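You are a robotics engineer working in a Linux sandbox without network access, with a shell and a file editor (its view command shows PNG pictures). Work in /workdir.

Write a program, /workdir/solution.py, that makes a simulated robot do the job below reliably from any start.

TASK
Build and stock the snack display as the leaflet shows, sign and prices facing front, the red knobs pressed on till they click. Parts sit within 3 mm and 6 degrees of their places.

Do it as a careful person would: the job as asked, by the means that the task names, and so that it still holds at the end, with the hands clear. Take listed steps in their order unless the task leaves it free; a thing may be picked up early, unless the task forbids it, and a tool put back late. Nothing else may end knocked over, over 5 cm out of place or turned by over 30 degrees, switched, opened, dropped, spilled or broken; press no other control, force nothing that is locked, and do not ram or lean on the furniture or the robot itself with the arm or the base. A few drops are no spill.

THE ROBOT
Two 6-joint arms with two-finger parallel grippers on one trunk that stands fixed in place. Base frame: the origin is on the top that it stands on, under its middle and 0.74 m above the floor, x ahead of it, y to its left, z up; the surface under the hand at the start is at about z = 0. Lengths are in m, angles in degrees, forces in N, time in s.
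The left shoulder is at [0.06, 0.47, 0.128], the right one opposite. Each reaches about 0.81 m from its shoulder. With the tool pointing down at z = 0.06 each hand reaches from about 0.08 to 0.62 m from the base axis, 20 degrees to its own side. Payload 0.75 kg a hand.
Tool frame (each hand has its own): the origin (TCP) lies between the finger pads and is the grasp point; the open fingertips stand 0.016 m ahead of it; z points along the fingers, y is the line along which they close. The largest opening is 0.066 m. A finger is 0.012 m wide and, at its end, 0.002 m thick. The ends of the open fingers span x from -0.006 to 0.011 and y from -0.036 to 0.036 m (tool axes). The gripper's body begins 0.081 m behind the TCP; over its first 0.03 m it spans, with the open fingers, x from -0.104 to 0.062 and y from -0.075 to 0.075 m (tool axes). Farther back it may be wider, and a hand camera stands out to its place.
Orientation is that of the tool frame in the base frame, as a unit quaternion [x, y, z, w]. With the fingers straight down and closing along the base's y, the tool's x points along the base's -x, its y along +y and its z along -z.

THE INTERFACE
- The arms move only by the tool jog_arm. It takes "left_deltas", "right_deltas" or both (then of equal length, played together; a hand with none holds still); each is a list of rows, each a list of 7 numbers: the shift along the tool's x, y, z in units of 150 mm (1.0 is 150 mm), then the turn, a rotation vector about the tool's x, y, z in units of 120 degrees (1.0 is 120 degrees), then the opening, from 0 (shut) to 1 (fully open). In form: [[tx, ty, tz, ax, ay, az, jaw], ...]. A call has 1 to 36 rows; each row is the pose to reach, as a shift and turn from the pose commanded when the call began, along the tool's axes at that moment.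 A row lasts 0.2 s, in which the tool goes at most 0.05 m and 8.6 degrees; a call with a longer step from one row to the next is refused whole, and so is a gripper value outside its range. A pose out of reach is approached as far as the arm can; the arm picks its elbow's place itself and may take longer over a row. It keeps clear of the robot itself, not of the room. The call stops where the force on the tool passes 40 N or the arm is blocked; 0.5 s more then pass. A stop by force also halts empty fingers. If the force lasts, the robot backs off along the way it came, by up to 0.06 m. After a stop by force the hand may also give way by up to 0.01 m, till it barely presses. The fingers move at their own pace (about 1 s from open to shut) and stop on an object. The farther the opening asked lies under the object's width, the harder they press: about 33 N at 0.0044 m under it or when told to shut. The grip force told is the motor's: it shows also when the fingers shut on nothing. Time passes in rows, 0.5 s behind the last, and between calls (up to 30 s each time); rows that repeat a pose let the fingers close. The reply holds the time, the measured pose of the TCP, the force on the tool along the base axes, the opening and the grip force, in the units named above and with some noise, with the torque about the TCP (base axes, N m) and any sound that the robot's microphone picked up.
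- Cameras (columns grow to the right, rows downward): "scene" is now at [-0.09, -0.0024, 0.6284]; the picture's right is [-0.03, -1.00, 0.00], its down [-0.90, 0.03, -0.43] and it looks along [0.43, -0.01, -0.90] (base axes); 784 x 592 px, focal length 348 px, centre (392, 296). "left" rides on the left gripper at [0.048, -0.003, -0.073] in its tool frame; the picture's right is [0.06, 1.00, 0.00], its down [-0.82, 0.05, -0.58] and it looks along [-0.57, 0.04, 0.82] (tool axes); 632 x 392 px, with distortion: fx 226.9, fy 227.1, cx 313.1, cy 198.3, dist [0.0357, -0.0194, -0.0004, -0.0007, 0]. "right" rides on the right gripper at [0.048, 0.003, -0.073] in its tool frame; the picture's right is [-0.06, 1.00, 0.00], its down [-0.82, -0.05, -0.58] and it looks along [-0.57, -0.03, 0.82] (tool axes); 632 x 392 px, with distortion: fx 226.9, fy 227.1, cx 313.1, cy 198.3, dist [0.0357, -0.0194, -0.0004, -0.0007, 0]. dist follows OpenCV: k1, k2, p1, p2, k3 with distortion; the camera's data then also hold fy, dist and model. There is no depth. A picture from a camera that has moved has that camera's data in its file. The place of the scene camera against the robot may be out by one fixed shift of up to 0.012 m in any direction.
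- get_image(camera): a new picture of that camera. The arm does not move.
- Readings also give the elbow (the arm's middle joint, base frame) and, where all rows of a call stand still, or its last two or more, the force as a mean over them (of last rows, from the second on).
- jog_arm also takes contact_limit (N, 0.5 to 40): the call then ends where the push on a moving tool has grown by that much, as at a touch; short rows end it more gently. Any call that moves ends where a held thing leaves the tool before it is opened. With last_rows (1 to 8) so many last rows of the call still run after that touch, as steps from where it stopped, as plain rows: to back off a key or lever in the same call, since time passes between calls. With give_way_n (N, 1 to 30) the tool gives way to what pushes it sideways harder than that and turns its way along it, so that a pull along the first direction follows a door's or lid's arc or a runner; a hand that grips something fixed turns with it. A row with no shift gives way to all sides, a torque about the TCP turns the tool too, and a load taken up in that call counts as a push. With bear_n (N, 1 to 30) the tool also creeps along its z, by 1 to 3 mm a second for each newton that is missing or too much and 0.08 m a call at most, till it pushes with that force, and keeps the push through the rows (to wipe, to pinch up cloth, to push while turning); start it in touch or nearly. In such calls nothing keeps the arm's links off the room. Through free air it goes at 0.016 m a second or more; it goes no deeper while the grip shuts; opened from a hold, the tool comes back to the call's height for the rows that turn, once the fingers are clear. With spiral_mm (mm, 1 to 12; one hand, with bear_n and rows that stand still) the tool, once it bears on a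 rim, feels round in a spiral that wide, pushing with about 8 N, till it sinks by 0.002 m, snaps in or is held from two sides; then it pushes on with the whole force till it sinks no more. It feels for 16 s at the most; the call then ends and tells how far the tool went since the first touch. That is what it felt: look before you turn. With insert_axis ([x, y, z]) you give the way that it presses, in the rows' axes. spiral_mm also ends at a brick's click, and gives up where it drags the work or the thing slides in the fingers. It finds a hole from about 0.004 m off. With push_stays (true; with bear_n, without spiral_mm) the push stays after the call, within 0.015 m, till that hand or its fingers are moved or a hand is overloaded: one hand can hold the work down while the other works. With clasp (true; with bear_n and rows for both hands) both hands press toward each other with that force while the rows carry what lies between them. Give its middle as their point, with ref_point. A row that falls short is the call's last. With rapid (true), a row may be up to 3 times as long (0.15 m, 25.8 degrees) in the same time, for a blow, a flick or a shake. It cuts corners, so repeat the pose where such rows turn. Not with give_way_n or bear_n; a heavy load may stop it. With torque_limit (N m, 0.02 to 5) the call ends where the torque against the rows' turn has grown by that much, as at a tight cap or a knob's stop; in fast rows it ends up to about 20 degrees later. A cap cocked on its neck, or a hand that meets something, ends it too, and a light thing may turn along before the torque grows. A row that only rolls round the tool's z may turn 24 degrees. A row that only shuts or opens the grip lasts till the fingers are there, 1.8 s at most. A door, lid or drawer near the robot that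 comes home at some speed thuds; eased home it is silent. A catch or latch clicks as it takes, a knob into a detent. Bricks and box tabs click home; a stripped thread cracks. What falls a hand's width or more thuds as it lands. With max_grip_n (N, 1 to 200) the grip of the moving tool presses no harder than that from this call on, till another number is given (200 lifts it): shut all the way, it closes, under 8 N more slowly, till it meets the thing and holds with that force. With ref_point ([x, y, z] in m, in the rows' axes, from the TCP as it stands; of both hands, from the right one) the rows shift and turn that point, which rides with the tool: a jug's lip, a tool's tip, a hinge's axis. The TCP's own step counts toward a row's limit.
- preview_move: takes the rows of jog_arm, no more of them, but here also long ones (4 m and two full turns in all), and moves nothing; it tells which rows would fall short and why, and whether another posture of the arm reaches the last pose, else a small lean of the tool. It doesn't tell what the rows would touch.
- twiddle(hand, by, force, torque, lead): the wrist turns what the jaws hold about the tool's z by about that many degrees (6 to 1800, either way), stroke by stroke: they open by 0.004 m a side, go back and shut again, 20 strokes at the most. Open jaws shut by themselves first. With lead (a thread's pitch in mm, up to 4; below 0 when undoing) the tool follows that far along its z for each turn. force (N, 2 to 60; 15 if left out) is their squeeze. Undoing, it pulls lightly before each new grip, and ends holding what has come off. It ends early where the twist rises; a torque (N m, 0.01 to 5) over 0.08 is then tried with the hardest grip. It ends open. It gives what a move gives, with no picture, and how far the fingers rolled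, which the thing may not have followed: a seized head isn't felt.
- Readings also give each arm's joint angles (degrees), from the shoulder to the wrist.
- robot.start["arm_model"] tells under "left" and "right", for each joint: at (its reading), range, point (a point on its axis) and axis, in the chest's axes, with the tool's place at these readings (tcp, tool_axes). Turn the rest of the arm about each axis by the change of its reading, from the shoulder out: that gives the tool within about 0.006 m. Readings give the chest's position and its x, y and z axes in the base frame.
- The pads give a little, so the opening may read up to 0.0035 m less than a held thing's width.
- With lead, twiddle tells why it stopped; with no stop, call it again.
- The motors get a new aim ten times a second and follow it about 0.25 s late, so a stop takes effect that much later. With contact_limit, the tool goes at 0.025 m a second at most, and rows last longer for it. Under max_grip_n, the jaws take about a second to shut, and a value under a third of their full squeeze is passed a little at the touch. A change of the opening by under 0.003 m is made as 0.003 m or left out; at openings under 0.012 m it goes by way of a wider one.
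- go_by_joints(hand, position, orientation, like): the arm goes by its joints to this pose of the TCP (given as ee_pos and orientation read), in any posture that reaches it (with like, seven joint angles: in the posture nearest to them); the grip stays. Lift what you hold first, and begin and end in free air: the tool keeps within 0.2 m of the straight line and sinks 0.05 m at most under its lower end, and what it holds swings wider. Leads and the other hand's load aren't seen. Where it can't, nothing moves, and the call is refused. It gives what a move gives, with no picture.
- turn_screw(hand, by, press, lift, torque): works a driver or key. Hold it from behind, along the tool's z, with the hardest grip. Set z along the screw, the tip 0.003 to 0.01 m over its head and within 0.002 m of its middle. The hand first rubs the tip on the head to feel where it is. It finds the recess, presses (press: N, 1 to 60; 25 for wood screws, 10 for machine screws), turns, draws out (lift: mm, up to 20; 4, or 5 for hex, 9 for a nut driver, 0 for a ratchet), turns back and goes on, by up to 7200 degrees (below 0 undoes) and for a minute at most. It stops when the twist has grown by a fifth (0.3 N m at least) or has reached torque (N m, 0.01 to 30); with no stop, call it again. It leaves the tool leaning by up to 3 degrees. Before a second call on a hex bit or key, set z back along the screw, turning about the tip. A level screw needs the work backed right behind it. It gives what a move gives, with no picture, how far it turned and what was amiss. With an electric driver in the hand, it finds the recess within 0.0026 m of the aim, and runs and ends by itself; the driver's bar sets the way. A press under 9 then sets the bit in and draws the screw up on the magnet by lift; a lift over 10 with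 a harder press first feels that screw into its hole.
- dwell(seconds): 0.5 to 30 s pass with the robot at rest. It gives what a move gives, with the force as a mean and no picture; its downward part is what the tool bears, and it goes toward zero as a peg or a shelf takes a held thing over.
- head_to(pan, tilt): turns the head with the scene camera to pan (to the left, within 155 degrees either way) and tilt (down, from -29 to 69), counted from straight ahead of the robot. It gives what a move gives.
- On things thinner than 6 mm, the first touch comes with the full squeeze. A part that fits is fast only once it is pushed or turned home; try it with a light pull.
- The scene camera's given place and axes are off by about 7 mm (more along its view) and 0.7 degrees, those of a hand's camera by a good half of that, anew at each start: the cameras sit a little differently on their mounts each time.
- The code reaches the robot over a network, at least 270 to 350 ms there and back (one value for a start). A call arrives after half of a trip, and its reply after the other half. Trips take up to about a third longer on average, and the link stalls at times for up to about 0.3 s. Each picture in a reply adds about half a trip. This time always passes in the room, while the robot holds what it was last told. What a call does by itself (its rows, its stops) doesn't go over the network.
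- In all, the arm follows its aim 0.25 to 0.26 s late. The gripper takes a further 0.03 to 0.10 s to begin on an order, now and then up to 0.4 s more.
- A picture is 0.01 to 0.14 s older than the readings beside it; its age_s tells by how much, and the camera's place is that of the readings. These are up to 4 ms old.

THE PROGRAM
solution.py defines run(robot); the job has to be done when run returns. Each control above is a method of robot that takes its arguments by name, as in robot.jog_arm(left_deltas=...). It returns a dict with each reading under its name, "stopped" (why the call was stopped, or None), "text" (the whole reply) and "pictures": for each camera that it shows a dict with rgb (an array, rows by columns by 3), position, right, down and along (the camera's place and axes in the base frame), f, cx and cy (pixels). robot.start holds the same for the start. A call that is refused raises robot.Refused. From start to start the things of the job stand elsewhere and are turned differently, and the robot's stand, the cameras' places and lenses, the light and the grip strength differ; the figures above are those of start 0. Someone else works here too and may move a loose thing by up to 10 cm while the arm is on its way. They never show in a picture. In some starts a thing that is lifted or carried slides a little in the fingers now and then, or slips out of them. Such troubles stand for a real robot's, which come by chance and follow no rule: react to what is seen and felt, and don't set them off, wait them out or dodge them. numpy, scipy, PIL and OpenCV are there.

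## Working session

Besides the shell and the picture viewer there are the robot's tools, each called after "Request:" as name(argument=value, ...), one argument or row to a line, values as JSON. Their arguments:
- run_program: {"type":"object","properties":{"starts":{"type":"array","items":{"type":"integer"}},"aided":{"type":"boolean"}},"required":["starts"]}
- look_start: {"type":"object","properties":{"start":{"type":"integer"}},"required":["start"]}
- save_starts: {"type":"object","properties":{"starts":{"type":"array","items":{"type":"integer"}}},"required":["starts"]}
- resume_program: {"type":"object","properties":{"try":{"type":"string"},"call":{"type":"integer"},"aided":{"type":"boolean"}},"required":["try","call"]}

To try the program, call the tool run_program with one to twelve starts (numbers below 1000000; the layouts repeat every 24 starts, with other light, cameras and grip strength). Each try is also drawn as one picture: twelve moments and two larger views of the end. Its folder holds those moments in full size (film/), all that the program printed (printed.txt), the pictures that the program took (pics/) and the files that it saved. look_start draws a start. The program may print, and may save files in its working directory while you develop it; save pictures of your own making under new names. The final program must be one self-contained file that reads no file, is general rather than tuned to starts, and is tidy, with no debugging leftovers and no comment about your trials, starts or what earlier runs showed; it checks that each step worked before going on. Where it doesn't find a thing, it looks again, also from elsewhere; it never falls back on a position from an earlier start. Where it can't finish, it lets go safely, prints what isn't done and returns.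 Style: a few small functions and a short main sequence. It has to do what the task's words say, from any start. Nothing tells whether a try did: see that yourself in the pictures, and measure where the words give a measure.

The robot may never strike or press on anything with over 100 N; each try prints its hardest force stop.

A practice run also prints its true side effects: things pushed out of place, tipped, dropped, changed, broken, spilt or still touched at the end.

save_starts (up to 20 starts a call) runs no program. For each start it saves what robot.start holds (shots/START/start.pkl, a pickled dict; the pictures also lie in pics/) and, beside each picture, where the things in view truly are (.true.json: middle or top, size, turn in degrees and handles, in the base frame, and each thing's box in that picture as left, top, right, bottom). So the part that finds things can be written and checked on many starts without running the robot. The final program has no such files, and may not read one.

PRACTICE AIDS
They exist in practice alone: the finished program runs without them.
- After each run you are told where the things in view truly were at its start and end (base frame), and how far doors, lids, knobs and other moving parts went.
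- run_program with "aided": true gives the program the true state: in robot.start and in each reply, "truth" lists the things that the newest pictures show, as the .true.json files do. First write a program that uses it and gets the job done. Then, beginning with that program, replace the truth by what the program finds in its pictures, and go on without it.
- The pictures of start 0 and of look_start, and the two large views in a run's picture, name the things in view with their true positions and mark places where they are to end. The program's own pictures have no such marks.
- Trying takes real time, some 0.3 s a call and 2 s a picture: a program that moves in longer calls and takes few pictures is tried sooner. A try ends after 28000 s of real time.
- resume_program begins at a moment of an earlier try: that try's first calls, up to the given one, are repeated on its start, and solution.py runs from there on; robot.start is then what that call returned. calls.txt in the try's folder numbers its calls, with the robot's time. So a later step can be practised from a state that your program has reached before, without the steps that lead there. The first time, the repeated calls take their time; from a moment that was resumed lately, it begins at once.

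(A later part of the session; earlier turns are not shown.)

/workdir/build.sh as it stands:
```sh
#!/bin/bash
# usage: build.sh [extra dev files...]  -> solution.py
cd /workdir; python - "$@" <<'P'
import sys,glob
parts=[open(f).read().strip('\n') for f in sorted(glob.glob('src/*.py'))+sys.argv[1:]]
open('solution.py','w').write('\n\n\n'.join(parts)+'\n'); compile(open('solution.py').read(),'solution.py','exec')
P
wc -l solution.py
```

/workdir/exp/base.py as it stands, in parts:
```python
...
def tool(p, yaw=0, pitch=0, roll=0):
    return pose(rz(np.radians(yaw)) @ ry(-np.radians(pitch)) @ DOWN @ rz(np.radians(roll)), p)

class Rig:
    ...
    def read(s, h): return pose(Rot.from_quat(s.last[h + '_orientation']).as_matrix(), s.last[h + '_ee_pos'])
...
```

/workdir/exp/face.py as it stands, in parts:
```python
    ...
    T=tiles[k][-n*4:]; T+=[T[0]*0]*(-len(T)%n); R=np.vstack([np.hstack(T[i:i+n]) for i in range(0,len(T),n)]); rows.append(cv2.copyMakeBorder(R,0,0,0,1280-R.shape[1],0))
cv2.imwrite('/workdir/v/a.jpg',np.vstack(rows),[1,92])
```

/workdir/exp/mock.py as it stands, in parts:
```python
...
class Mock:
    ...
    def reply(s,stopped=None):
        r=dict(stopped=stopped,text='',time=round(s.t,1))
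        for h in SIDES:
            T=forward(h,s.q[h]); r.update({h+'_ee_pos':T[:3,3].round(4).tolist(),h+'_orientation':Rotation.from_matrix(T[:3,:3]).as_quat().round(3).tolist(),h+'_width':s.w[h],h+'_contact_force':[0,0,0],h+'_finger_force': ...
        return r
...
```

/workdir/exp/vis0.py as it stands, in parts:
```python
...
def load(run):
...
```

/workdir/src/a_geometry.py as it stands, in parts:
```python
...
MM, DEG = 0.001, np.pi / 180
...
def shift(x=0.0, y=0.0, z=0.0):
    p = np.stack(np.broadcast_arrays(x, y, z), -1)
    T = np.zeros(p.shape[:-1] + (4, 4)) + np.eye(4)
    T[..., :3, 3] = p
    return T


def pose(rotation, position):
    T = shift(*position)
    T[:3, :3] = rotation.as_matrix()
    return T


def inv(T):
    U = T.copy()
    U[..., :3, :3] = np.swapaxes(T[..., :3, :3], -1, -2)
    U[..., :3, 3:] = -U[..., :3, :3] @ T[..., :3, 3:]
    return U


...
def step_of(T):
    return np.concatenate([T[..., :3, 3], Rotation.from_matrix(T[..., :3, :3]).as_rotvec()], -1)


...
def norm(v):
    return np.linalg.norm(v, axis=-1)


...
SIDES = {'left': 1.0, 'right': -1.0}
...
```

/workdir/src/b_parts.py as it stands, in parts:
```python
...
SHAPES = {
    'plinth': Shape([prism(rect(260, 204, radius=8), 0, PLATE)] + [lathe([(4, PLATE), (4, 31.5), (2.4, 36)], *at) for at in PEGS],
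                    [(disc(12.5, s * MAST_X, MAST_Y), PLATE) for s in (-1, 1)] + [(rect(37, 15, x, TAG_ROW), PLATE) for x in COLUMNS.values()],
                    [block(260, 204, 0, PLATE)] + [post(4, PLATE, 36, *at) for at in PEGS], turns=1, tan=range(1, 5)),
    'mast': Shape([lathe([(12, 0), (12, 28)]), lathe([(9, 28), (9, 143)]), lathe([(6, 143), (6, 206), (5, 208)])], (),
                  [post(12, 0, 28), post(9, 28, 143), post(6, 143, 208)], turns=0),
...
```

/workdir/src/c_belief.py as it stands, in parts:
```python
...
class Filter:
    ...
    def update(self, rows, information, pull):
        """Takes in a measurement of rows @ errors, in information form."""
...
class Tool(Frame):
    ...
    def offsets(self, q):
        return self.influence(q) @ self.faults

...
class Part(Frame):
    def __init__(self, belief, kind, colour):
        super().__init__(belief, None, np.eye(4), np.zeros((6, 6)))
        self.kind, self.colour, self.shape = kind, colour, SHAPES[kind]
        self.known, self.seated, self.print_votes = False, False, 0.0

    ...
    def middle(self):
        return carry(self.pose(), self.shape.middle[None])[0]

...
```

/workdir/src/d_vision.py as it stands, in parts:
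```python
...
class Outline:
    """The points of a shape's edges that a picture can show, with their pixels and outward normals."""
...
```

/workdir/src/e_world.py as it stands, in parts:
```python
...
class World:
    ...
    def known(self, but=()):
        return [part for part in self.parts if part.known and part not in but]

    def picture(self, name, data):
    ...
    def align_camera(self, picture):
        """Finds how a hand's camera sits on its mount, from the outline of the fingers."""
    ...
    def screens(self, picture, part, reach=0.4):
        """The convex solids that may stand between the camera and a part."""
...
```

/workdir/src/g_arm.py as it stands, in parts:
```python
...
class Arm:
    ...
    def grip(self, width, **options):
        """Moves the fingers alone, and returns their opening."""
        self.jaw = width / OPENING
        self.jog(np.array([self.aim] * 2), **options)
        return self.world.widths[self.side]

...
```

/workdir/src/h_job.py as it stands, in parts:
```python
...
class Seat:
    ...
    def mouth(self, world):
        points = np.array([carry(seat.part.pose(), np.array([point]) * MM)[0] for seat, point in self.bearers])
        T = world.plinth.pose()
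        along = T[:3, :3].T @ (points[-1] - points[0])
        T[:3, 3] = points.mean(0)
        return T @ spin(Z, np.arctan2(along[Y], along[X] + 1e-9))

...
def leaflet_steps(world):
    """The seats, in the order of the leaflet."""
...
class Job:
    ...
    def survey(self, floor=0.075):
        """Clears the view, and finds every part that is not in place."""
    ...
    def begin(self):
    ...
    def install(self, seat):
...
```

```bash
cd /workdir && cat src/h_job.py exp/mock.py exp/plan.py exp/lib.py exp/s1.py exp/mklay.py
```

```text
# ---------------------------------------------------------------- the job

class Seat:
    """Where a part goes in. Its mouth lies amid one or two points (mm) of the parts that bear it; it sinks by depth from there."""

    def __init__(self, name, kind, bearers, depth, colour=None):
        self.name, self.kind, self.bearers, self.depth, self.colour = name, kind, bearers, depth * MM, colour
        self.part = None

    def mouth(self, world):
        points = np.array([carry(seat.part.pose(), np.array([point]) * MM)[0] for seat, point in self.bearers])
        T = world.plinth.pose()
        along = T[:3, :3].T @ (points[-1] - points[0])
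        T[:3, 3] = points.mean(0)
        return T @ spin(Z, np.arctan2(along[Y], along[X] + 1e-9))

    def home(self, world):
        return self.mouth(world) @ shift(z=-self.depth)


def leaflet_steps(world):
    """The seats, in the order of the leaflet."""
    plinth, hands = Seat('plinth', 'plinth', [], 0), {'left': -1, 'right': 1}
    plinth.part = world.plinth
    masts = [Seat(f'{name} mast', 'mast', [(plinth, (s * MAST_X, MAST_Y, PLATE))], SOCKET) for name, s in hands.items()]
    header = Seat('header', 'header', [(mast, (0, 0, 208)) for mast in masts], 65)
    knobs = [Seat(f'{name} knob', 'knob', [(mast, (0, 0, 208))], 10) for name, mast in zip(hands, masts)]
    risers = [Seat(f'{name} riser', 'riser', [(plinth, (s * PEG_X, REAR_ROW, 36))], 16) for name, s in hands.items()]
    shelves = {'lower': Seat('lower shelf', 'shelf', [(plinth, (s * PEG_X, FRONT_ROW, 36)) for s in (-1, 1)], 16),
               'upper': Seat('upper shelf', 'shelf', [(riser, (0, 0, 54)) for riser in risers], 14)}
    bags = [Seat(f'{row} {colour} bag', 'bag', [(shelves[row], (COLUMNS[colour] + s * 26, 0, 24)) for s in (-1, 1)], 16, colour)
            for row in ('upper', 'lower') for colour in ('green', 'pink', 'blue')]
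    tags = [Seat(f'{colour} tag', 'tag', [(plinth, (x, TAG_ROW, PLATE))], 12, colour) for colour, x in COLUMNS.items()]
    return masts + [header] + knobs + risers + list(shelves.values()) + bags + tags


NUDGES = [(0, 0), (0, 0)] + [(r * np.cos(a), r * np.sin(a)) for r in (0.7 * MM, 1.4 * MM) for a in np.arange(6) * 60 * DEG + r / MM]


class Job:
    def __init__(self, robot):
        self.robot, start = robot, robot.start
        self.world = World({side: joints_in(start, side) for side in SIDES}, start['pictures'])
        self.arms = {side: Arm(robot, self.world, side) for side in SIDES}
        for side in SIDES:
            self.world.align_camera(self.world.picture(side, start['pictures'][side]))

    def snap(self, camera):
        return self.world.picture(camera, self.robot.get_image(camera=camera)['pictures'][camera])

    def look(self, arm, *subjects):
        """Takes a picture from a hand, and makes sure that the subjects are where they are thought to be."""
        for part in subjects:
            part.loosen(doubt(0.3, 0.15, 0.15, 0.2) if part.parent else doubt(0.3, 0, 0, 0.2), shift(*part.middle()))
        picture = self.snap(arm.side)
        verdicts = self.world.track(picture, subjects)
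        for part in subjects:
            if verdicts.get(part) is False and not part.seated:
                raise Trouble(f'the {part} is not where it was')
        return verdicts

    def survey(self, floor=0.075):
        """Clears the view, and finds every part that is not in place."""
        for arm in self.arms.values():
            arm.park(floor)
        world = self.world
        picture = self.snap('scene')
        if not world.leaflet_foot and (foot := find_leaflet(picture)) is not None:
            world.leaflet_foot = picture, foot
        verdicts = world.track(picture, world.known())
        for part in world.parts:
            if not part.seated and not verdicts.get(part):
                detect(world, picture, part)

    def begin(self):
        for arm in self.arms.values():
            arm.rise()
        self.robot.head_to(pan=0, tilt=58)
        self.survey(0.22)
        if not self.world.plinth.known:
            raise Trouble('the plinth is not to be seen')
        for side in SIDES:
            self.study(self.use(side), self.world.plinth, 3)

    def use(self, side):
        """Gets the other arm out of the way of this one."""
        self.arms['left' if side == 'right' else 'right'].park()
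        return self.arms[side]

    def study(self, arm, part, count):
        """Looks at a part from a few sides, which also tells how the arm's readings are off."""
        for T in viewpoints(self.world, arm.side, part.middle(), count):
            arm.travel(T)
            self.look(arm, part)

    def choose(self, seat):
        """The part for a seat, and its next move."""
        world, moves, trouble = self.world, [], Trouble(f'no {seat.kind} is to be seen')
        for part in world.known():
            if part.kind == seat.kind and seat.colour in (None, part.colour) and not part.seated:
                try:
                    moves.append((part, plan_move(world, part, seat.home(world), seat.depth + 8 * MM)))
                except Trouble as error:
                    trouble = error
        if not moves:
            raise trouble
        return min(moves, key=lambda entry: entry[1].cost)

    def pick(self, arm, part, move):
        def grasp():
            return part.pose() @ move.pick_turn @ move.grip.pose

        facing = part.pose()[:3, Y]
        arm.grip(opening_for(move.grip.width, PICK_PLAY))
        arm.travel(grasp() @ shift(z=-move.grip.back))
        self.look(arm, part)
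        if norm(arm.tool.pose()[:3, 3] - (grasp() @ shift(z=-move.grip.back))[:3, 3]) > 25 * MM and facing @ part.pose()[:3, Y] > 0:
            arm.settle(grasp() @ shift(z=-move.grip.back), 3 * MM)
            self.look(arm, part)
        if facing @ part.pose()[:3, Y] < 0:
            return False
        arm.must_follow(arm.line(grasp() @ shift(z=-move.grip.back)) + arm.line(grasp(), start=grasp() @ shift(z=-move.grip.back)))
        arm.settle(grasp(), 0.8 * MM)
        width = arm.grip(0)
        if not move.grip.width - 4.5 * MM < width < move.grip.width + 3 * MM or width < 0.5 * MM:
            raise Trouble(f'the fingers shut on {width / MM:.0f} mm, which is not the {part}')
        part.turn(move.pick_turn)
        arm.hold(part, move.grip.pose)
        arm.must_follow(arm.line(shift(z=LIFT) @ arm.tool.pose()))
        self.look(arm, part)
        return True

    def set_down(self, arm, part, move):
        """Leaves the part at a spot on the table."""
        def over(height):
            return shift(z=height) @ move.spot @ move.put_turn @ inv(part.local)

        arm.travel(over(LIFT))
        self.look(arm, part)
        arm.settle(over(4 * MM), 1 * MM)
        arm.follow(arm.line(over(-1 * MM), 2 * MM), free=False, contact_limit=8)
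        T = part.pose()
        arm.release(move.grip.width, PICK_PLAY)
        part.turn(inv(move.put_turn))
        part.attach(None)
        part.loosen(doubt(1.5, 1.5, 3, 2))
        T = part.pose()
        part.pin(None, shift(*T[:2, 3]) @ spin(Z, np.arctan2(T[Y, X], T[X, X])), doubt(50, 0.2, 0.15, 50))
        arm.back_off(move.grip.back)
        self.look(arm, part)

    def insert(self, arm, part, seat, move):
        """Lines the part up over its seat and lets it in; where it stands on the rim, tries a little to the side."""
        world, subjects = self.world, [part] + list({bearer.part for bearer, _ in seat.bearers} | {self.world.plinth})

        def over(height, nudge=(0, 0)):
            return seat.mouth(world) @ shift(*nudge, height) @ move.put_turn @ inv(part.local)

        def height():
            return (inv(seat.mouth(world)) @ part.pose())[Z, 3]

        arm.travel(over(8 * MM))
        self.look(arm, *subjects)
        for nudge in NUDGES:
            for _ in range(3):
                arm.settle(over(4 * MM, nudge), 0.3 * MM)
                self.look(arm, *subjects)
                if norm(step_of(inv(arm.tool.pose()) @ over(height(), nudge))[:3]) < 0.6 * MM:
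                    break
            arm.follow(arm.line(over(-3 * MM, nudge), 2.5 * MM), free=False)
            self.probed(arm, part, seat, height())
            if height() < -1.8 * MM:
                arm.follow(arm.line(over(-seat.depth - 1 * MM, nudge), 3 * MM), free=False, contact_limit=10)
                self.probed(arm, part, seat, height())
                if height() < -seat.depth + 2.5 * MM or seat.kind == 'knob':
                    return
            arm.follow(arm.line(shift(z=4 * MM - height()) @ arm.tool.pose(), 5 * MM), free=False)
        raise Trouble(f'the {part} does not go in')

    def probed(self, arm, part, seat, height):
        pass

    def leave(self, arm, part, seat, move):
        """Lets go of a part in its seat, and checks that it sits there."""
        world = self.world
        arm.release(move.grip.width, PUT_PLAY)
        part.turn(inv(move.put_turn))
        part.attach(world.plinth)
        part.loosen(doubt(0.7, 1.5, 1.5, 1))
        arm.back_off(move.grip.back)
        self.look(arm, part, world.plinth)
        off = step_of(inv(seat.home(world)) @ part.pose())
        if norm(off[:3]) > 2.5 * MM or norm(off[3:5 + bool(part.shape.turns)]) > 4 * DEG:
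            raise Trouble(f'the {part} sits {norm(off[:3]) / MM:.1f} mm and {norm(off[3:]) / DEG:.1f} degrees off')
        part.pin(world.plinth, inv(world.plinth.pose()) @ seat.home(world), doubt(0.4, 0.4, 0.3, 0.5))
        part.seated, seat.part = True, part

    def install(self, seat):
        for _ in range(6):
            part, move = self.choose(seat)
            arm = self.use(move.side)
            if not self.pick(arm, part, move):
                continue
            if move.spot is not None:
                self.set_down(arm, part, move)
                continue
            self.insert(arm, part, seat, move)
            return self.leave(arm, part, seat, move)
        raise Trouble(f'the {seat.kind} does not get nearer to its place')


def run(robot):
    job = Job(robot)
    job.begin()
    for seat in leaflet_steps(job.world):
        job.install(seat)
    job.survey()
"""python exp/mock.py LAYOUT [seed]: runs solution.py on a crude kinematic stand-in"""
import sys,pickle,os,time
exec(compile(open(os.environ.get('SOL','/workdir/solution.py')).read(),'solution.py','exec'))
np.set_printoptions(suppress=True,linewidth=200,precision=2)
RGB={'black':(70,70,72),'yellow':(225,185,20),'white':(235,235,230),'pink':(215,75,120),'green':(50,150,50),'blue':(35,85,175),'red':(190,25,22),'tan':(205,170,100)}
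class Mock:
    class Refused(Exception): pass
    def __init__(s,n,seed=0):
        s.rng=r=np.random.default_rng(seed+n); L=pickle.load(open('/workdir/exp/layouts.pkl','rb'))[n]; st=pickle.load(open(f'/workdir/shots/{n}/start.pkl','rb'))
        s.T=[T.copy() for T in L['poses']]; s.leaf=L['leaf']; s.data=st['pictures']; s.t=0; s.calls=s.pics=0; s.warn=set(); s.shapes=[SHAPES[k] for k,_ in KIT]
        s.q={h:joints_in(st,h) for h in SIDES}; s.cmd={h:forward(h,s.q[h]) for h in SIDES}; s.w=dict.fromkeys(SIDES,0.066); s.held=dict.fromkeys(SIDES)
        s.off={h:r.normal(0,1.1*DEG,6) for h in SIDES}; s.h=np.array([0.2,1.1,0.45,0.3,0.45,0.3])*DEG*r.uniform(.85,1.15,6)
        s.nom={h:inv(s.cmd[h])@pose_of_picture(s.data[h]) for h in SIDES}; s.scene=pose_of_picture(s.data['scene'])
        s.err={c:motion(r.normal(0,[.002]*3+[.003]*3)*(2 if c=='scene' else 1)) for c in s.data}
        s.start=dict(s.reply(),pictures={c:s.render(c) for c in s.data})
    def true(s,h): return forward(h,s.q[h]+s.off[h])
    def reply(s,stopped=None):
        r=dict(stopped=stopped,text='',time=round(s.t,1))
        for h in SIDES:
            T=forward(h,s.q[h]); r.update({h+'_ee_pos':T[:3,3].round(4).tolist(),h+'_orientation':Rotation.from_matrix(T[:3,:3]).as_quat().round(3).tolist(),h+'_width':s.w[h],h+'_contact_force':[0,0,0],h+'_finger_force':0})
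        return r
    def render(s,c):
        d=dict(s.data[c]); d.pop('dist',0); C0=s.scene if c=='scene' else forward(c,s.q[c])@s.nom[c]; C=(s.scene if c=='scene' else s.true(c)@s.nom[c])@s.err[c]; M=inv(C)
        d.update(position=C0[:3,3],right=C0[:3,0],down=C0[:3,1],along=C0[:3,2]); H,W=d['rgb'].shape[:2]; im=np.zeros((2*H,2*W,3),'u1')+np.array([178,130,85],'u1')
        def poly(P,col):
            P=carry(M,P); Q=[]
            for a,b in zip(P,np.roll(P,-1,0)):
                if a[2]>.01: Q.append(a)
                if (a[2]>.01)!=(b[2]>.01): Q.append(a+(b-a)*(.01-a[2])/(b[2]-a[2]))
            if len(Q)>2: Q=np.array(Q); cv2.fillConvexPoly(im,(((d['f']*Q[:,:2]/Q[:,2:]+[d['cx'],d['cy']])*2+.5).clip(-9000,9000)*16).astype('i4'),[float(x) for x in col],8,4)
        a,b=s.leaf; n=np.cross([0,0,1],unit(b-a))*.13+[0,0,.27]; poly(np.array([a,b,b+n,a+n]),(230,230,228))
        items=[(k,T,S,RGB[KIT[k][1]]) for k,(T,S) in enumerate(zip(s.T,s.shapes))]; faces=[]
        if c!='scene': items.append((-1,s.true(c),fingers(s.w[c]),(30,30,32)))
        for k,T,S,col in items:
            eye=(inv(T)@C)[:3,3]; kind=KIT[k][0] if k>=0 else ''
            for j,(P,V) in enumerate(zip(S.planes,S.hulls)):
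                dist=9 if kind=='plinth' and j==0 else 1+norm(carry(T,V.mean(0)[None])[0]-C[:3,3])-.3*T[2,3]+.1*(kind=='shelf')-(k<0)
                for p in P[P[:,:3]@eye>P[:,3]]:
                    v=V[abs(V@p[:3]-p[3])<3e-6]
                    if len(v)<3: continue
                    u=v-v.mean(0); v=v[np.argsort(np.arctan2(np.cross(u[0],u)@p[:3],u@u[0]))]
                    faces.append((dist,carry(T,v),np.array(RGB['tan'] if kind=='plinth' and j else col)*(.78+.22*(T[:3,:3]@p[:3])@[-.4,.3,.86])))
                if j==0:
                    rims={'plinth':[(disc(12.5,x,78),20) for x in (-98,98)]+[(rect(37,15,x,-82),20) for x in (-66,0,66)],'shelf':[(disc(4.4,x),24) for x in (-108,108)]+[(rect(53,27,x),24) for x in (-66,0,66)]}.get(kind,[])
                    faces+=[(dist-1e-6,carry(T,np.c_[r,np.full(len(r),z)]*MM),np.array(col)*.55) for r,z in rims if eye[2]>z*MM]
                if (kind,j) in (('tag',0),('header',2)) and eye[1]<-.007:
                    x,y,z=(12,-7,(16,29)) if kind=='tag' else (60,-3,(18,38)); faces.append((dist-1e-6,carry(T,np.array([[-x,y,z[0]],[x,y,z[0]],[x,y,z[1]],[-x,y,z[1]]])*MM),(240,240,240) if kind=='tag' else (200,30,30)))
        for _,P,col in sorted(faces,key=lambda f:-f[0]): poly(P,col)
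        d['rgb']=np.clip(cv2.GaussianBlur(cv2.resize(im,(W,H),interpolation=cv2.INTER_AREA),(0,0),.7)+s.rng.normal(0,2,(H,W,3)),0,255).astype('u1'); return d
    def get_image(s,camera): s.t+=.5; s.pics+=1; return dict(pictures={camera:s.render(camera)})
    def head_to(s,pan,tilt):
        s.scene=shift(-.08,0,.64)@spin(Z,pan*DEG)@pose(Rotation.from_matrix([[0,0,1],[-1,0,0],[0,-1,0]]),(0,0,0))@spin(X,-tilt*DEG); return s.reply()
    def preview_move(s,**k): return dict(text='every row is in reach',stopped=None)
    def dwell(s,seconds): return s.reply()
    def check(s,h):
        k=s.held[h] and s.held[h][0]; m,r=arm_balls(h,s.q[h]+s.off[h],s.w[h])
        for j,(T,S) in enumerate(zip(s.T,s.shapes)):
            if j!=k and norm(T[:3,3]-m[0])<.45:
                g=Room([(T,b) for b in S.blocks]).gaps(m)-r
                if g.min()<-.003 and not (KIT[j][0] in('shelf','bag') and g[PALM].min()>0 and norm((inv(T)@s.true(h))[1:2,3])<.016) and (j,k) not in s.warn: s.warn.add((j,k)); print('   MOCK: arm',h,'ball',g.argmin(),'hits',KIT[j],round(g.min()*1e3,1))
    def jog_arm(s,left_deltas=None,right_deltas=None,**o):
        h='left' if left_deltas else 'right'; rows=np.array(left_deltas or right_deltas); s.calls+=1; s.t+=.9+.2*len(rows)
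        P=s.cmd[h]@motion(rows[:,:6]*([.15]*3+[120*DEG]*3)); D=step_of(inv(np.array([s.cmd[h],*P[:-1]]))@P)
        if len(rows)>36 or norm(D[:,:3]).max()>.05 or norm(D[:,3:]).max()>8.6*DEG or not 0<=rows[:,6].min()<=rows[:,6].max()<=1: raise s.Refused('rows')
        for T,row in zip(P,rows):
            a=inverse(h,T)
            if not np.isfinite(a).all() or a[0]>76.3*DEG+s.h[0]: s.cmd[h]=forward(h,s.q[h]); return dict(s.reply(),**{h+' hand out of reach':1})
            s.cmd[h]=T; s.q[h]=np.clip(s.q[h],a-s.h,a+s.h); w=row[6]*.066; E=s.true(h)
            if s.held[h]:
                k,G,wd=s.held[h]; s.T[k]=E@G
                if w>wd: s.held[h]=None
            elif w<s.w[h]-.002:
                for k,U in enumerate(s.T):
                    if k and norm(U[:3,3]-E[:3,3])<.25:
                        for G,wd in [(g.pose,g.width) for g in GRIPS[KIT[k][0]]]:
                            d=step_of(inv(U@ALIKE[KIT[k][0]]@G)@E); ok=(norm(d[:,:3])<.006)&(norm(d[:,3:])<9*DEG)
                            if ok.any() and w<wd<s.w[h]+.001: s.held[h]=(k,inv(E)@U,wd)
            s.w[h]=s.held[h][2]-.001 if s.held[h] else w; s.check(h)
        return s.reply()
if __name__=='__main__':
    m=Mock(int(sys.argv[1]),int(sys.argv[2]) if len(sys.argv)>2 else 0); os.makedirs('/tmp/mock',exist_ok=True); os.chdir('/tmp/mock'); t0=time.time(); run(m)
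    print('MOCK sim %.0f s, %d calls, %d pictures, cpu %.0f s'%(m.t,m.calls,m.pics,time.time()-t0))
    print(*[f'{KIT[k][0]}{((inv(m.T[0])@T)[:3,3]*1000).round(1).tolist()}' for k,T in enumerate(m.T) if k and norm((inv(m.T[0])@T)[:2,3])<.14])
"""planning only: python exp/plan.py layouts..."""
exec(open('/workdir/exp/lib.py').read())
L=pickle.load(open('/workdir/exp/layouts.pkl','rb'))
def name(m): 
    G=m.grip.pose; p=(G@shift(x=2*MM))[:3,3]/MM; return '%s%d@%d,%d/%d'%(m.side[0].upper(),m.grip.width/MM+.5,round(p[0]),round(p[2]),np.arctan2(G[2,0],-G[2,2])/DEG+.5*np.sign(G[2,0]))
for s in [int(a) for a in sys.argv[1:] if a!='-v']:
    w,st=world_of(s); t0=time.time()
    for a,T in zip(w.parts,L[s]['poses']): a.stand(T,1,1)
    p=w.picture('scene',st['pictures']['scene']); w.leaflet_foot=(p,p.project(carry(inv(p.camera.pose()),L[s]['leaf'])))
    j=Job.__new__(Job); j.world=w; o=[]; n=0
    for seat in leaflet_steps(w):
        e=''
        for _ in range(4):
            try: a,m=j.choose(seat)
            except Trouble as t:
                e+=' !!'+str(t); a=[a for a in w.parts if a.kind==seat.kind and seat.colour in (None,a.colour) and not a.seated][0]; break
            e+=' '+name(m)+'(%.0f)'%m.cost
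            if m.spot is None: break
            a.stand(m.spot,1,1); n+=1
        a.local=seat.home(w); a.seated=True; seat.part=a; o+=[seat.kind[:3]+e] if '-v' in sys.argv or '!' in e or m.cost>7 or e.count('(')>2 else []
    print(s,'yaw %.0f'%(np.arctan2(w.plinth.pose()[1,0],w.plinth.pose()[0,0])/DEG),'%.0fs'%(time.time()-t0),'regrips',n,'; '.join(o),flush=True)
import json,glob,pickle,time,sys
for f in sorted(glob.glob('/workdir/src/[a-y]_*.py')): exec(compile(open(f).read(),f,'exec'))
np.set_printoptions(suppress=True,linewidth=200,precision=2)
def kind_of(n):
    k='shelf' if 'shelf' in n else 'knob' if 'knob' in n else [k for k in SHAPES if k in n][0]
    return k,{'plinth':'black','header':'yellow','shelf':'white','mast':'tan','riser':'tan','knob':'red'}.get(k,n.split()[0])
def readpose(r,h): return pose(Rotation.from_quat(r[h+'_orientation']),r[h+'_ee_pos'])
def loadpic(f): return dict(json.load(open(f[:-4]+'.json')),rgb=cv2.imread(f)[:,:,::-1].copy())
def truth_of(s):
    T={}
    for c in ('scene','left','right'):
        for t in json.load(open(f'/workdir/shots/{s%24}/pics/000_{c}.true.json'))['things']: T[(t['name'],tuple(t['centre']))]=t
    return list(T.values())
def overlay(w,p,parts=None,k=1):
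    im=cv2.resize(np.clip(p.rgb[:,:,::-1],0,255).astype('u1'),None,fx=k,fy=k,interpolation=cv2.INTER_CUBIC)
    for a in parts or w.known():
        for u in Outline(p,a.shape,inv(p.camera.pose())@a.pose(),w.screens(p,a)).pixels: cv2.circle(im,tuple(np.round((u+.5)*k-.5).astype(int)),0 if k<3 else 1,(255,255,0) if a.colour!='white' else (255,0,0),-1)
    return im
def looks(run):
    L=json.load(open(f'/workdir/runs/{run}/log.json')); F=[f for f in sorted(glob.glob(f'/workdir/runs/{run}/pics/*.png')) if '/000_' not in f]
    return list(zip([e for e in L if e['kind']=='look'],F))
def world_of(s):
    st=pickle.load(open(f'/workdir/shots/{s}/start.pkl','rb')); return World({h:inverse(h,readpose(st,h)) for h in SIDES},st['pictures']),st
def mount(c): x=step_of(inv(c.nominal)@c.local); return np.r_[x[:3]/MM,x[3:]/DEG].round(1)
def run(robot):
    import pickle, os, time
    np.set_printoptions(suppress=True, linewidth=200, precision=2)
    print(os.getcwd(), os.path.exists('/workdir/src'), os.cpu_count())
    start = robot.start
    w = World({h: joints_in(start, h) for h in SIDES}, start['pictures'])
    arms = {h: Arm(robot, w, h) for h in SIDES}
    log = []
    for h, a in arms.items():
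        w.align_camera(w.picture(h, start['pictures'][h]))
        q = a.tool.q.copy()
        while forward(h, q)[Z, 3] < 0.28: q[1] -= DEG
        a.must_follow([q]); a.park(0.22)
    robot.head_to(pan=0, tilt=58)
    r = robot.get_image(camera='scene')
    pickle.dump(dict(scene=r['pictures']['scene'], start=start['pictures'], q0={h: joints_in(start, h) for h in SIDES}, q={h: w.tools[h].q for h in SIDES}), open('survey.pkl', 'wb'))
    rng = np.random.default_rng(int(start['left_ee_pos'][0] * 1e4))
    h = 'left' if rng.random() < 0.5 else 'right'; a = arms[h]
    for k in range(2):
        while True:
            T = shift(rng.uniform(0.2, 0.45), SIDES[h] * rng.uniform(0.0, 0.3), 0.3) @ spin(Z, rng.uniform(-1.5, 0.3) * SIDES[h]) @ spin(Y, np.pi - rng.uniform(0, 1))
            if strain(inverse(h, np.array([T, shift(z=-0.03) @ T]))).max() < 0.8: break
        a.travel(a.tool.reading_for(T), 0.22)
        for d in [(0, 0, 0), (0, 0, -12), (0, 0, -12)] + [tuple(rng.normal(0, 1, 2)) + (z,) for z in (-12, -19, -12, -19, -12, -19)]:
            G = shift(*np.array(d) * MM) @ T; path = a.line(G); q0 = a.tool.q; aim = a.aim.copy(); sl = a.slack.copy()
            a.must_follow(path)
            log.append(dict(h=h, q0=q0, goal=path[-1], q=a.tool.q, aim0=aim, aim=a.aim.copy(), slack=sl, err=(a.tool.pose()[:3, 3] - G[:3, 3]) / MM, t=a.reply['time']))
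    pickle.dump(log, open('log.pkl', 'wb'))
exec(open('/workdir/exp/lib.py').read())
import os
L={}
for s in range(24):
    w,st=world_of(s); F=sorted(glob.glob(f'/workdir/runs/*_start{s}/survey.pkl')); data=st['pictures']['scene']
    if F:
        d=pickle.load(open(F[-1],'rb')); data=d['scene']
        for h in SIDES: w.tools[h].move_to(d['q'][h])
    p=w.picture('scene',data); foot=find_leaflet(p)
    if foot is not None: w.leaflet_foot=(p,foot)
    for a in w.parts: detect(w,p,a)
    T=truth_of(s); out=[]; used=set()
    for a in w.parts:
        c=[(i,t) for i,t in enumerate(T) if kind_of(t['name'])==(a.kind,a.colour) and i not in used]
        if c:
            i,t=c[0]; used.add(i); out.append(shift(*t['centre'][:2])@spin(Z,t['yaw']*DEG))
        elif a.known and a.mark>0.45: out.append(shift(*a.pose()[:2,3])@spin(Z,np.arctan2(a.pose()[1,0],a.pose()[0,0])))
        else: out.append(None); print(s,a,'missing')
    for k,a in enumerate(w.parts):
        a.known=out[k] is not None
        if a.known: a.local=out[k]
    for k,a in enumerate(w.parts):
        if out[k] is None: out[k]=a.local=free_spots(w,Room.of(w),a)[20]; a.known=True
    L[s]=dict(poses=out,leaf=on_table(p,foot) if foot is not None else np.array([[.48,-.12,0],[.5,-.55,0]]))
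pickle.dump(L,open('/workdir/exp/layouts.pkl','wb'))
```

View /workdir/start0/pics/000_scene.png

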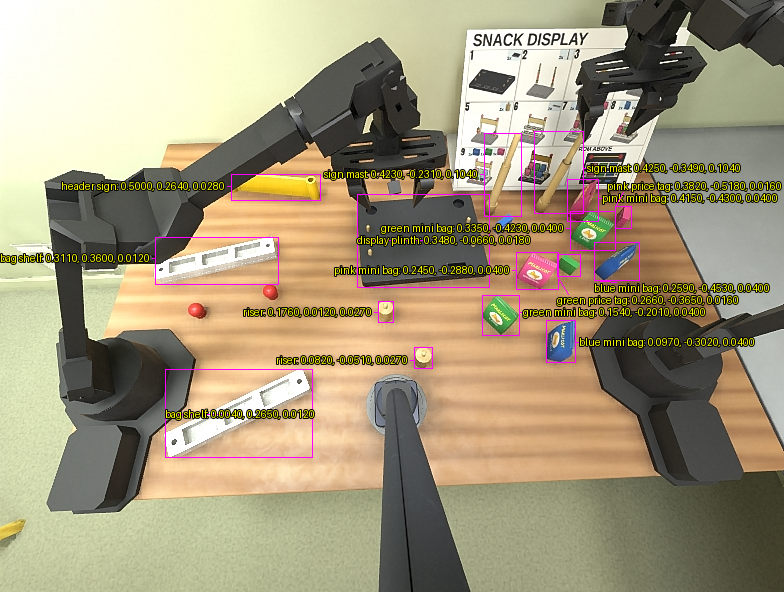

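```bash
cd /workdir && ls dev v | head -30; cat runs/009_start9/calls.txt | head -8; ls runs/009_start9; cat > dev/log.py <<'E'
# ---- development only
import os, pickle, sys, time, traceback, functools
np.set_printoptions(suppress=True, linewidth=200, precision=2)
DEV = dict(calls=0, t=0.0, shots=0, job=None)


class Pick(pickle.Pickler):
    def persistent_id(self, o):
        if isinstance(o, type) and globals().get(o.__name__) is o and o.__module__ == Job.__module__: return ('cls', o.__name__)
        if o is DEV.get('robot'): return ('robot', 0)
        if isinstance(o, Shape): return next(('shape', k) for k, s in SHAPES.items() if s is o)
        if isinstance(o, Fit): return ('none', 0)


class Unpick(pickle.Unpickler):
    def persistent_load(self, p):
        return {'cls': lambda: globals()[p[1]], 'robot': lambda: DEV.get('robot'), 'shape': lambda: SHAPES[p[1]], 'none': lambda: None}[p[0]]()


class Counted:
    def __init__(self, robot): self.__dict__.update(robot=robot, start=robot.start, Refused=robot.Refused)

    def __getattr__(self, name):
        def call(**k):
            r = getattr(self.robot, name)(**k); DEV['calls'] += 1; DEV['t'] = r.get('time', DEV['t'])
            if name == 'get_image': DEV['raw'] = r['pictures'][k['camera']]
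            if name not in ('get_image', 'preview_move'):
                with open('replies.txt', 'a') as f: f.write('#%d %s %s %s\n' % (DEV['calls'], name, {a: (len(b) if 'deltas' in a else b) for a, b in k.items()}, {a: b for a, b in r.items() if a not in ('text', 'pictures', 'truth')}))
                extra = {a: b for a, b in r.items() if b and a not in ('text', 'pictures', 'truth', 'time') and not a.startswith(('left_', 'right_', 'chest', 'head'))}
                if extra: say('   reply', extra)
            return r
        return call


def say(*a):
    with open('log.txt', 'a') as f: print('%4d %6.1f' % (DEV['calls'], DEV['t']), *a, file=f)


def six(T): x = step_of(T); return np.r_[x[:3] / MM, x[3:] / DEG].round(1)


def gripname(m):
    G = m.grip.pose; p = (G @ shift(x=2 * MM))[:3, 3] / MM
    return '%s w%d@%d,%d lean%d cost%.1f%s' % (m.side, m.grip.width / MM + .5, round(p[0]), round(p[2]), round(np.arctan2(G[2, 0], -G[2, 2]) / DEG), m.cost, '' if m.spot is None else ' to %s' % m.spot[:2, 3])


def wrap(cls, name, before=None, after=None):
    if not hasattr(cls, name): return
    f = getattr(cls, name)

    @functools.wraps(f)
    def g(*a, **k):
        if before: before(*a, **k)
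        try: r = f(*a, **k)
        except Trouble as t:
            if not getattr(t, 'said', 0): t.said = 1; say('TROUBLE in', name, ':', t)
            raise
        if after: after(r, *a, **k)
        return r
    setattr(cls, name, g)


def tracked(verdicts, w, p, subjects=()):
    DEV['shots'] += 1; k = 2 if p.camera.parent else 1
    im = cv2.resize(np.clip(p.rgb[:, :, ::-1], 0, 255).astype('u1'), None, fx=k, fy=k, interpolation=cv2.INTER_CUBIC)
    for a in w.known():
        for u in Outline(p, a.shape, inv(p.camera.pose()) @ a.pose(), w.screens(p, a)).pixels:
            cv2.circle(im, tuple(np.round((u + .5) * k - .5).astype(int)), 0, {True: (255, 255, 0) if a.colour != 'white' else (255, 0, 0), False: (0, 0, 255), None: (255, 0, 255)}[verdicts.get(a)], -1)
    cv2.imwrite('o%04d.jpg' % DEV['calls'], im)
    fits = DEV.pop('fits', {})
    say('   look', *['%s:%s' % (str(a).replace(' ', '_'), 'unseen' if a not in verdicts else '%s(e%.2f p%.2f s%.0f n%d d%.1f/%.1f)' % ('ok' if verdicts[a] else 'NO', fits[a].edges, fits[a].paint, fits[a].surprise, fits[a].count, norm(fits[a].step[:3]) / MM, norm(fits[a].step[3:]) / DEG)) for a in w.parts if (a in subjects and (p.camera.parent or not verdicts.get(a))) or verdicts.get(a) is False])


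def before_track(w, p, subjects=()):
    if os.path.exists('/workdir/dev/KEEP'):
        foot, w.leaflet_foot = w.leaflet_foot, None
        Pick(open('w%04d.pkl' % DEV['calls'], 'wb')).dump((w, {k: v for k, v in DEV.get('raw', {}).items() if k != 'rgb'}, p.camera, list(subjects))); w.leaflet_foot = foot


def keep_state(job, seat):
    say('=====', seat.name)
    Pick(open('state%04d.pkl' % DEV['calls'], 'wb')).dump(job)


wrap(World, 'track', before_track, tracked)
wrap(World, 'fit', None, lambda r, w, p, a, *_: DEV.setdefault('fits', {}).__setitem__(a, r))
wrap(World, 'print_vote', None, lambda r, w, p, a: r and say('   vote', a, round(r, 2), 'paleness %.2f' % a.paleness))
wrap(Job, 'install', keep_state)
wrap(Job, 'survey', lambda *a, **k: say('survey'), lambda r, j, *a, **k: say('   missing:', *[str(p) for p in j.world.parts if not p.known], '| loose:', *['%s%s' % (str(p).replace(' ', '_'), (p.middle() / MM).round().astype(int).tolist()) for p in j.world.known() if not p.seated]))
wrap(Job, 'study', None, lambda r, j, a, *_: say('   faults', a.side, (a.tool.offsets(a.tool.q) / DEG).round(1)))
wrap(Job, 'pick', lambda j, a, p, m: say('pick', p, (p.middle() / MM).round(), gripname(m)), lambda r, j, a, p, m: say('   in hand', six(m.grip.pose @ p.local) if p.parent is a.tool else None))
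wrap(Job, 'set_down', lambda *a: say('set down'))
wrap(Job, 'insert', lambda *a: say('insert'))
wrap(Job, 'leave', lambda j, a, p, s, m: say('leave; in hand', six(m.grip.pose @ p.local)))
wrap(Job, 'probed', lambda j, a, p, s, *h: say('   probed', six(inv(s.mouth(j.world)) @ p.pose() @ inv(DEV.get('turn', np.eye(4)))), 'F', a.reply[a.side + '_contact_force'], *h))
wrap(Job, 'insert', lambda j, a, p, s, m: DEV.update(turn=m.put_turn))
wrap(Arm, 'grip', None, lambda r, a, w, **k: say('   grip %.1f -> %.1f' % (w / MM, r / MM), a.reply[a.side + '_finger_force']))
wrap(Arm, 'settle', None, lambda r, a, T, *w: say('   settled', (inv(T) @ a.tool.pose())[:3, 3] / MM, 'slack', a.slack / DEG))
for n in ('travel', 'must_follow'): wrap(Arm, n)
for n in ('look', 'choose'): wrap(Job, n)
final_run = run


def run(robot):
    DEV['robot'] = robot = Counted(robot); t0 = time.process_time()
    for f in ('log.txt', 'replies.txt'): open(f, 'w')
    try:
        resume = open('/workdir/dev/RESUME').read().split() if os.path.exists('/workdir/dev/RESUME') else None
        if resume:
            DEV['calls'] = int(resume[1]); job = Unpick(open('/workdir/runs/%s/state%04d.pkl' % (resume[0], DEV['calls']), 'rb')).load()
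            job.build()
        else: final_run(robot)
    except Exception: say(traceback.format_exc()); print(traceback.format_exc()[-300:])
    say('end; cpu %.0f' % (time.process_time() - t0))
E
python - <<'E'
import re
s=open('/workdir/src/h_job.py').read()
s=s.replace("""        for side in SIDES:
            self.world.align_camera(self.world.picture(side, start['pictures'][side]))
""","""        self.seats = leaflet_steps(self.world)
        for side in SIDES:
            self.world.align_camera(self.world.picture(side, start['pictures'][side]))
""")
s=s.replace("""

def run(robot):
    job = Job(robot)
    job.begin()
    for seat in leaflet_steps(job.world):
        job.install(seat)
    job.survey()
""","""
    def build(self):
        for seat in self.seats:
            if not seat.part:
                self.install(seat)
        self.survey()


def run(robot):
    job = Job(robot)
    job.begin()
    job.build()
""")
open('/workdir/src/h_job.py','w').write(s)
E
./build.sh dev/log.py; export OMP_NUM_THREADS=1; time python exp/mock.py 0; cut -c1-220 /tmp/mock/log.txt | head -70
```

```text
dev:

v:
a.jpg
a.png
b.jpg
lay0.jpg
lay1.jpg
lay2.jpg
lay3.jpg
leaf0.jpg
leaf1.jpg
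1 1.6 s jog_arm
2 5.0 s jog_arm
3 6.7 s jog_arm
4 10.0 s jog_arm
5 10.4 s preview_move
6 10.9 s preview_move
7 11.2 s preview_move
8 11.6 s preview_move
calls.txt
film
film.png
pics
prev.json
printed.txt
solution.py
1619 solution.py
 line 1496, in build
  File "solution.py", line 1559, in g
  File "solution.py", line 1490, in install
  File "solution.py", line 1559, in g
  File "solution.py", line 1473, in leave
  File "solution.py", line 1559, in g
  File "solution.py", line 1341, in look
Trouble: the mast is not where it was

MOCK sim 146 s, 43 calls, 17 pictures, cpu 19 s
mast[98.2, 77.6, 5.2] mast[-97.7, 78.0, 4.3]
   3    4.0 survey
   6   10.4    look
   6   10.4    vote header 0.31 paleness 0.01
   6   10.4    vote pink tag 0.14 paleness 0.79
   6   10.4    vote green tag 0.39 paleness -0.01
   6   10.4    vote blue tag 0.16 paleness -0.43
   6   10.4    missing: | loose: plinth[349, -64, 18] header[501, 265, 27] shelf[6, 267, 12] shelf[313, 361, 12] pink_bag[246, -286, 40] pink_bag[415, -427, 40] green_bag[336, -420, 40] green_bag[156, -199, 40] blue_bag[
   8   15.2    vote blue tag 0.59 paleness 0.95
   8   15.2    look plinth:ok(e0.92 p0.99 s0 n289 d2.9/0.4)
  11   23.3    look plinth:ok(e0.93 p1.00 s0 n289 d0.8/0.1)
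  14   34.2    look plinth:ok(e0.93 p1.00 s0 n378 d0.2/0.1)
  14   34.2    faults left [-0.1  0.1  0.3  0.1 -0.4  0. ]
  18   48.2    look plinth:ok(e0.92 p1.00 s3 n355 d10.3/2.1)
  20   54.2    vote blue tag 0.72 paleness 0.98
  20   54.2    look plinth:ok(e0.92 p1.00 s0 n320 d0.3/0.2)
  23   64.1    vote blue tag 0.57 paleness 0.94
  23   64.1    vote pink tag 0.7 paleness 0.95
  23   64.1    look plinth:ok(e0.93 p0.98 s0 n293 d0.4/0.1)
  23   64.1    faults right [ 1.2  0.9 -0.5 -1.4 -0.8  0.1]
  23   64.1 ===== left mast
  23   64.1 pick mast [ 425. -350.  104.] right w12@0,195 lean-40 cost1.8
  24   65.9    grip 26.0 -> 26.0 0
  26   72.6    look mast:ok(e0.79 p1.00 s0 n149 d0.6/0.1)
  30   81.5    settled [-0.12  0.14  0.04] slack [0.2  0.95 0.45 0.23 0.44 0.24]
  31   82.8    grip 0.0 -> 11.0 0
  33   85.1    look mast:ok(e0.77 p1.00 s0 n172 d1.0/0.3)
  33   85.1    in hand [-1.2  0.   0.   0.   0.3  0. ]
  33   85.1 insert
  35   91.3    vote header 0.28 paleness -0.01
  35   91.3    look plinth:unseen mast:ok(e0.80 p1.00 s0 n172 d0.1/0.0)
  38   98.7    settled [-0.26  0.06  0.  ] slack [0.2  0.94 0.45 0.23 0.46 0.24]
  39   98.7    vote header 0.36 paleness -0.00
  39   98.7    look plinth:unseen mast:ok(e0.79 p1.00 s0 n172 d0.1/0.0)
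  40  101.5    probed [ 0.4 -0.7 -3.2 -0.1 -0.1  0.1] F [0, 0, 0] -0.0032144611465054727
  41  104.0    probed [  0.7  -0.8 -15.8  -0.1  -0.2   0.1] F [0, 0, 0] -0.015820767125636494
  41  104.0 leave; in hand [-1.1  0.   0.   0.   0.3  0. ]
  42  105.3    grip 17.0 -> 17.0 0
  44  107.8    vote header 0.37 paleness 0.00
  44  107.8    look plinth:unseen mast:ok(e0.86 p1.00 s0 n156 d0.2/0.2)
  44  107.8 ===== right mast
  44  107.8 pick mast [ 424. -232.  104.] right w12@0,195 lean30 cost1.5
  45  109.6    grip 26.0 -> 26.0 0
  47  116.7    vote pink tag 0.72 paleness 0.97
  47  116.7    look mast:ok(e0.59 p1.00 s0 n97 d0.3/0.1)
  48  119.9    settled [-0.08  0.23  0.05] slack [0.22 0.94 0.46 0.23 0.46 0.24]
  49  121.2    grip 0.0 -> 11.0 0
  51  123.5    vote pink tag 0.76 paleness 0.98
  51  123.5    look mast:ok(e0.46 p0.81 s0 n66 d0.8/0.2)
  51  123.5    in hand [-0.8 -0.   0.2  0.   0.2  0. ]
  51  123.5 insert
  53  129.9    vote pink tag 0.52 paleness 0.95
  53  129.9    look plinth:ok(e0.90 p0.87 s0 n52 d0.3/0.1) mast:ok(e0.43 p0.81 s0 n66 d0.6/0.2)
  55  136.6    settled [-0.02  0.11  0.2 ] slack [0.22 0.92 0.47 0.24 0.49 0.26]
  56  136.6    look plinth:ok(e0.91 p1.00 s0 n65 d0.4/0.0) mast:ok(e0.47 p0.81 s0 n66 d0.2/0.1)
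  57  139.4    probed [-0.6  0.7 -2.7  0.1  0.1  0. ] F [0, 0, 0] -0.0027164513598556678
  58  142.1    probed [ -0.3   0.6 -14.8   0.1   0.    0. ] F [0, 0, 0] -0.014761039123831933
  58  142.1 leave; in hand [-0.8 -0.8  0.1 -0.2  0.2  0. ]
  59  143.4    grip 17.0 -> 17.0 0
  61  145.9    look plinth:ok(e0.94 p1.00 s0 n98 d0.2/0.1) mast:NO(e0.35 p0.98 s4 n51 d1.6/3.0)
  61  145.9 TROUBLE in look : the mast is not where it was
  61  145.9 Traceback (most recent call last):
  File "solution.py", line 1617, in run
  File "solution.py", line 1503, in run
  File "solution.py", line 1496, in build
  File "solution.py", line 1559, in g
  File "solution.py", line 1490, in install
  File "solution.py", line 1559, in g
  File "solution.py", line 1473, in leave
  File "solution.py", line 1559, in g
  File "solution.py", line 1341, in look
real	0m19.565s
user	0m18.737s
sys	0m0.841s
```

```bash
cd /workdir && cat > exp/sheet.py <<'E'
"""python exp/sheet.py DIR n1 n2 ... -> v/a.jpg (overlays side by side)"""
import sys,cv2,numpy as np,glob
d=sys.argv[1]; d=d if d.startswith('/') else '/workdir/runs/'+d
ims=[]
for n in sys.argv[2:]:
    im=cv2.imread(f'{d}/o{int(n):04d}.jpg'); k=len(sys.argv)-2
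    w=1264 if k==1 else 800 if k<=4 else 632
    im=cv2.resize(im,(w,int(w*392/632) if k>1 else int(w*im.shape[0]/im.shape[1])),interpolation=cv2.INTER_AREA); cv2.putText(im,n,(5,20),0,.7,(255,255,255),2); ims.append(im)
c=1 if len(ims)==1 else 2 if len(ims)<=4 else 3
while len(ims)%c: ims.append(ims[0]*0)
cv2.imwrite('/workdir/v/a.jpg',np.vstack([np.hstack(ims[i:i+c]) for i in range(0,len(ims),c)]))
E
python exp/sheet.py /tmp/mock 35 39 53 61
```

```text
(no output)
```

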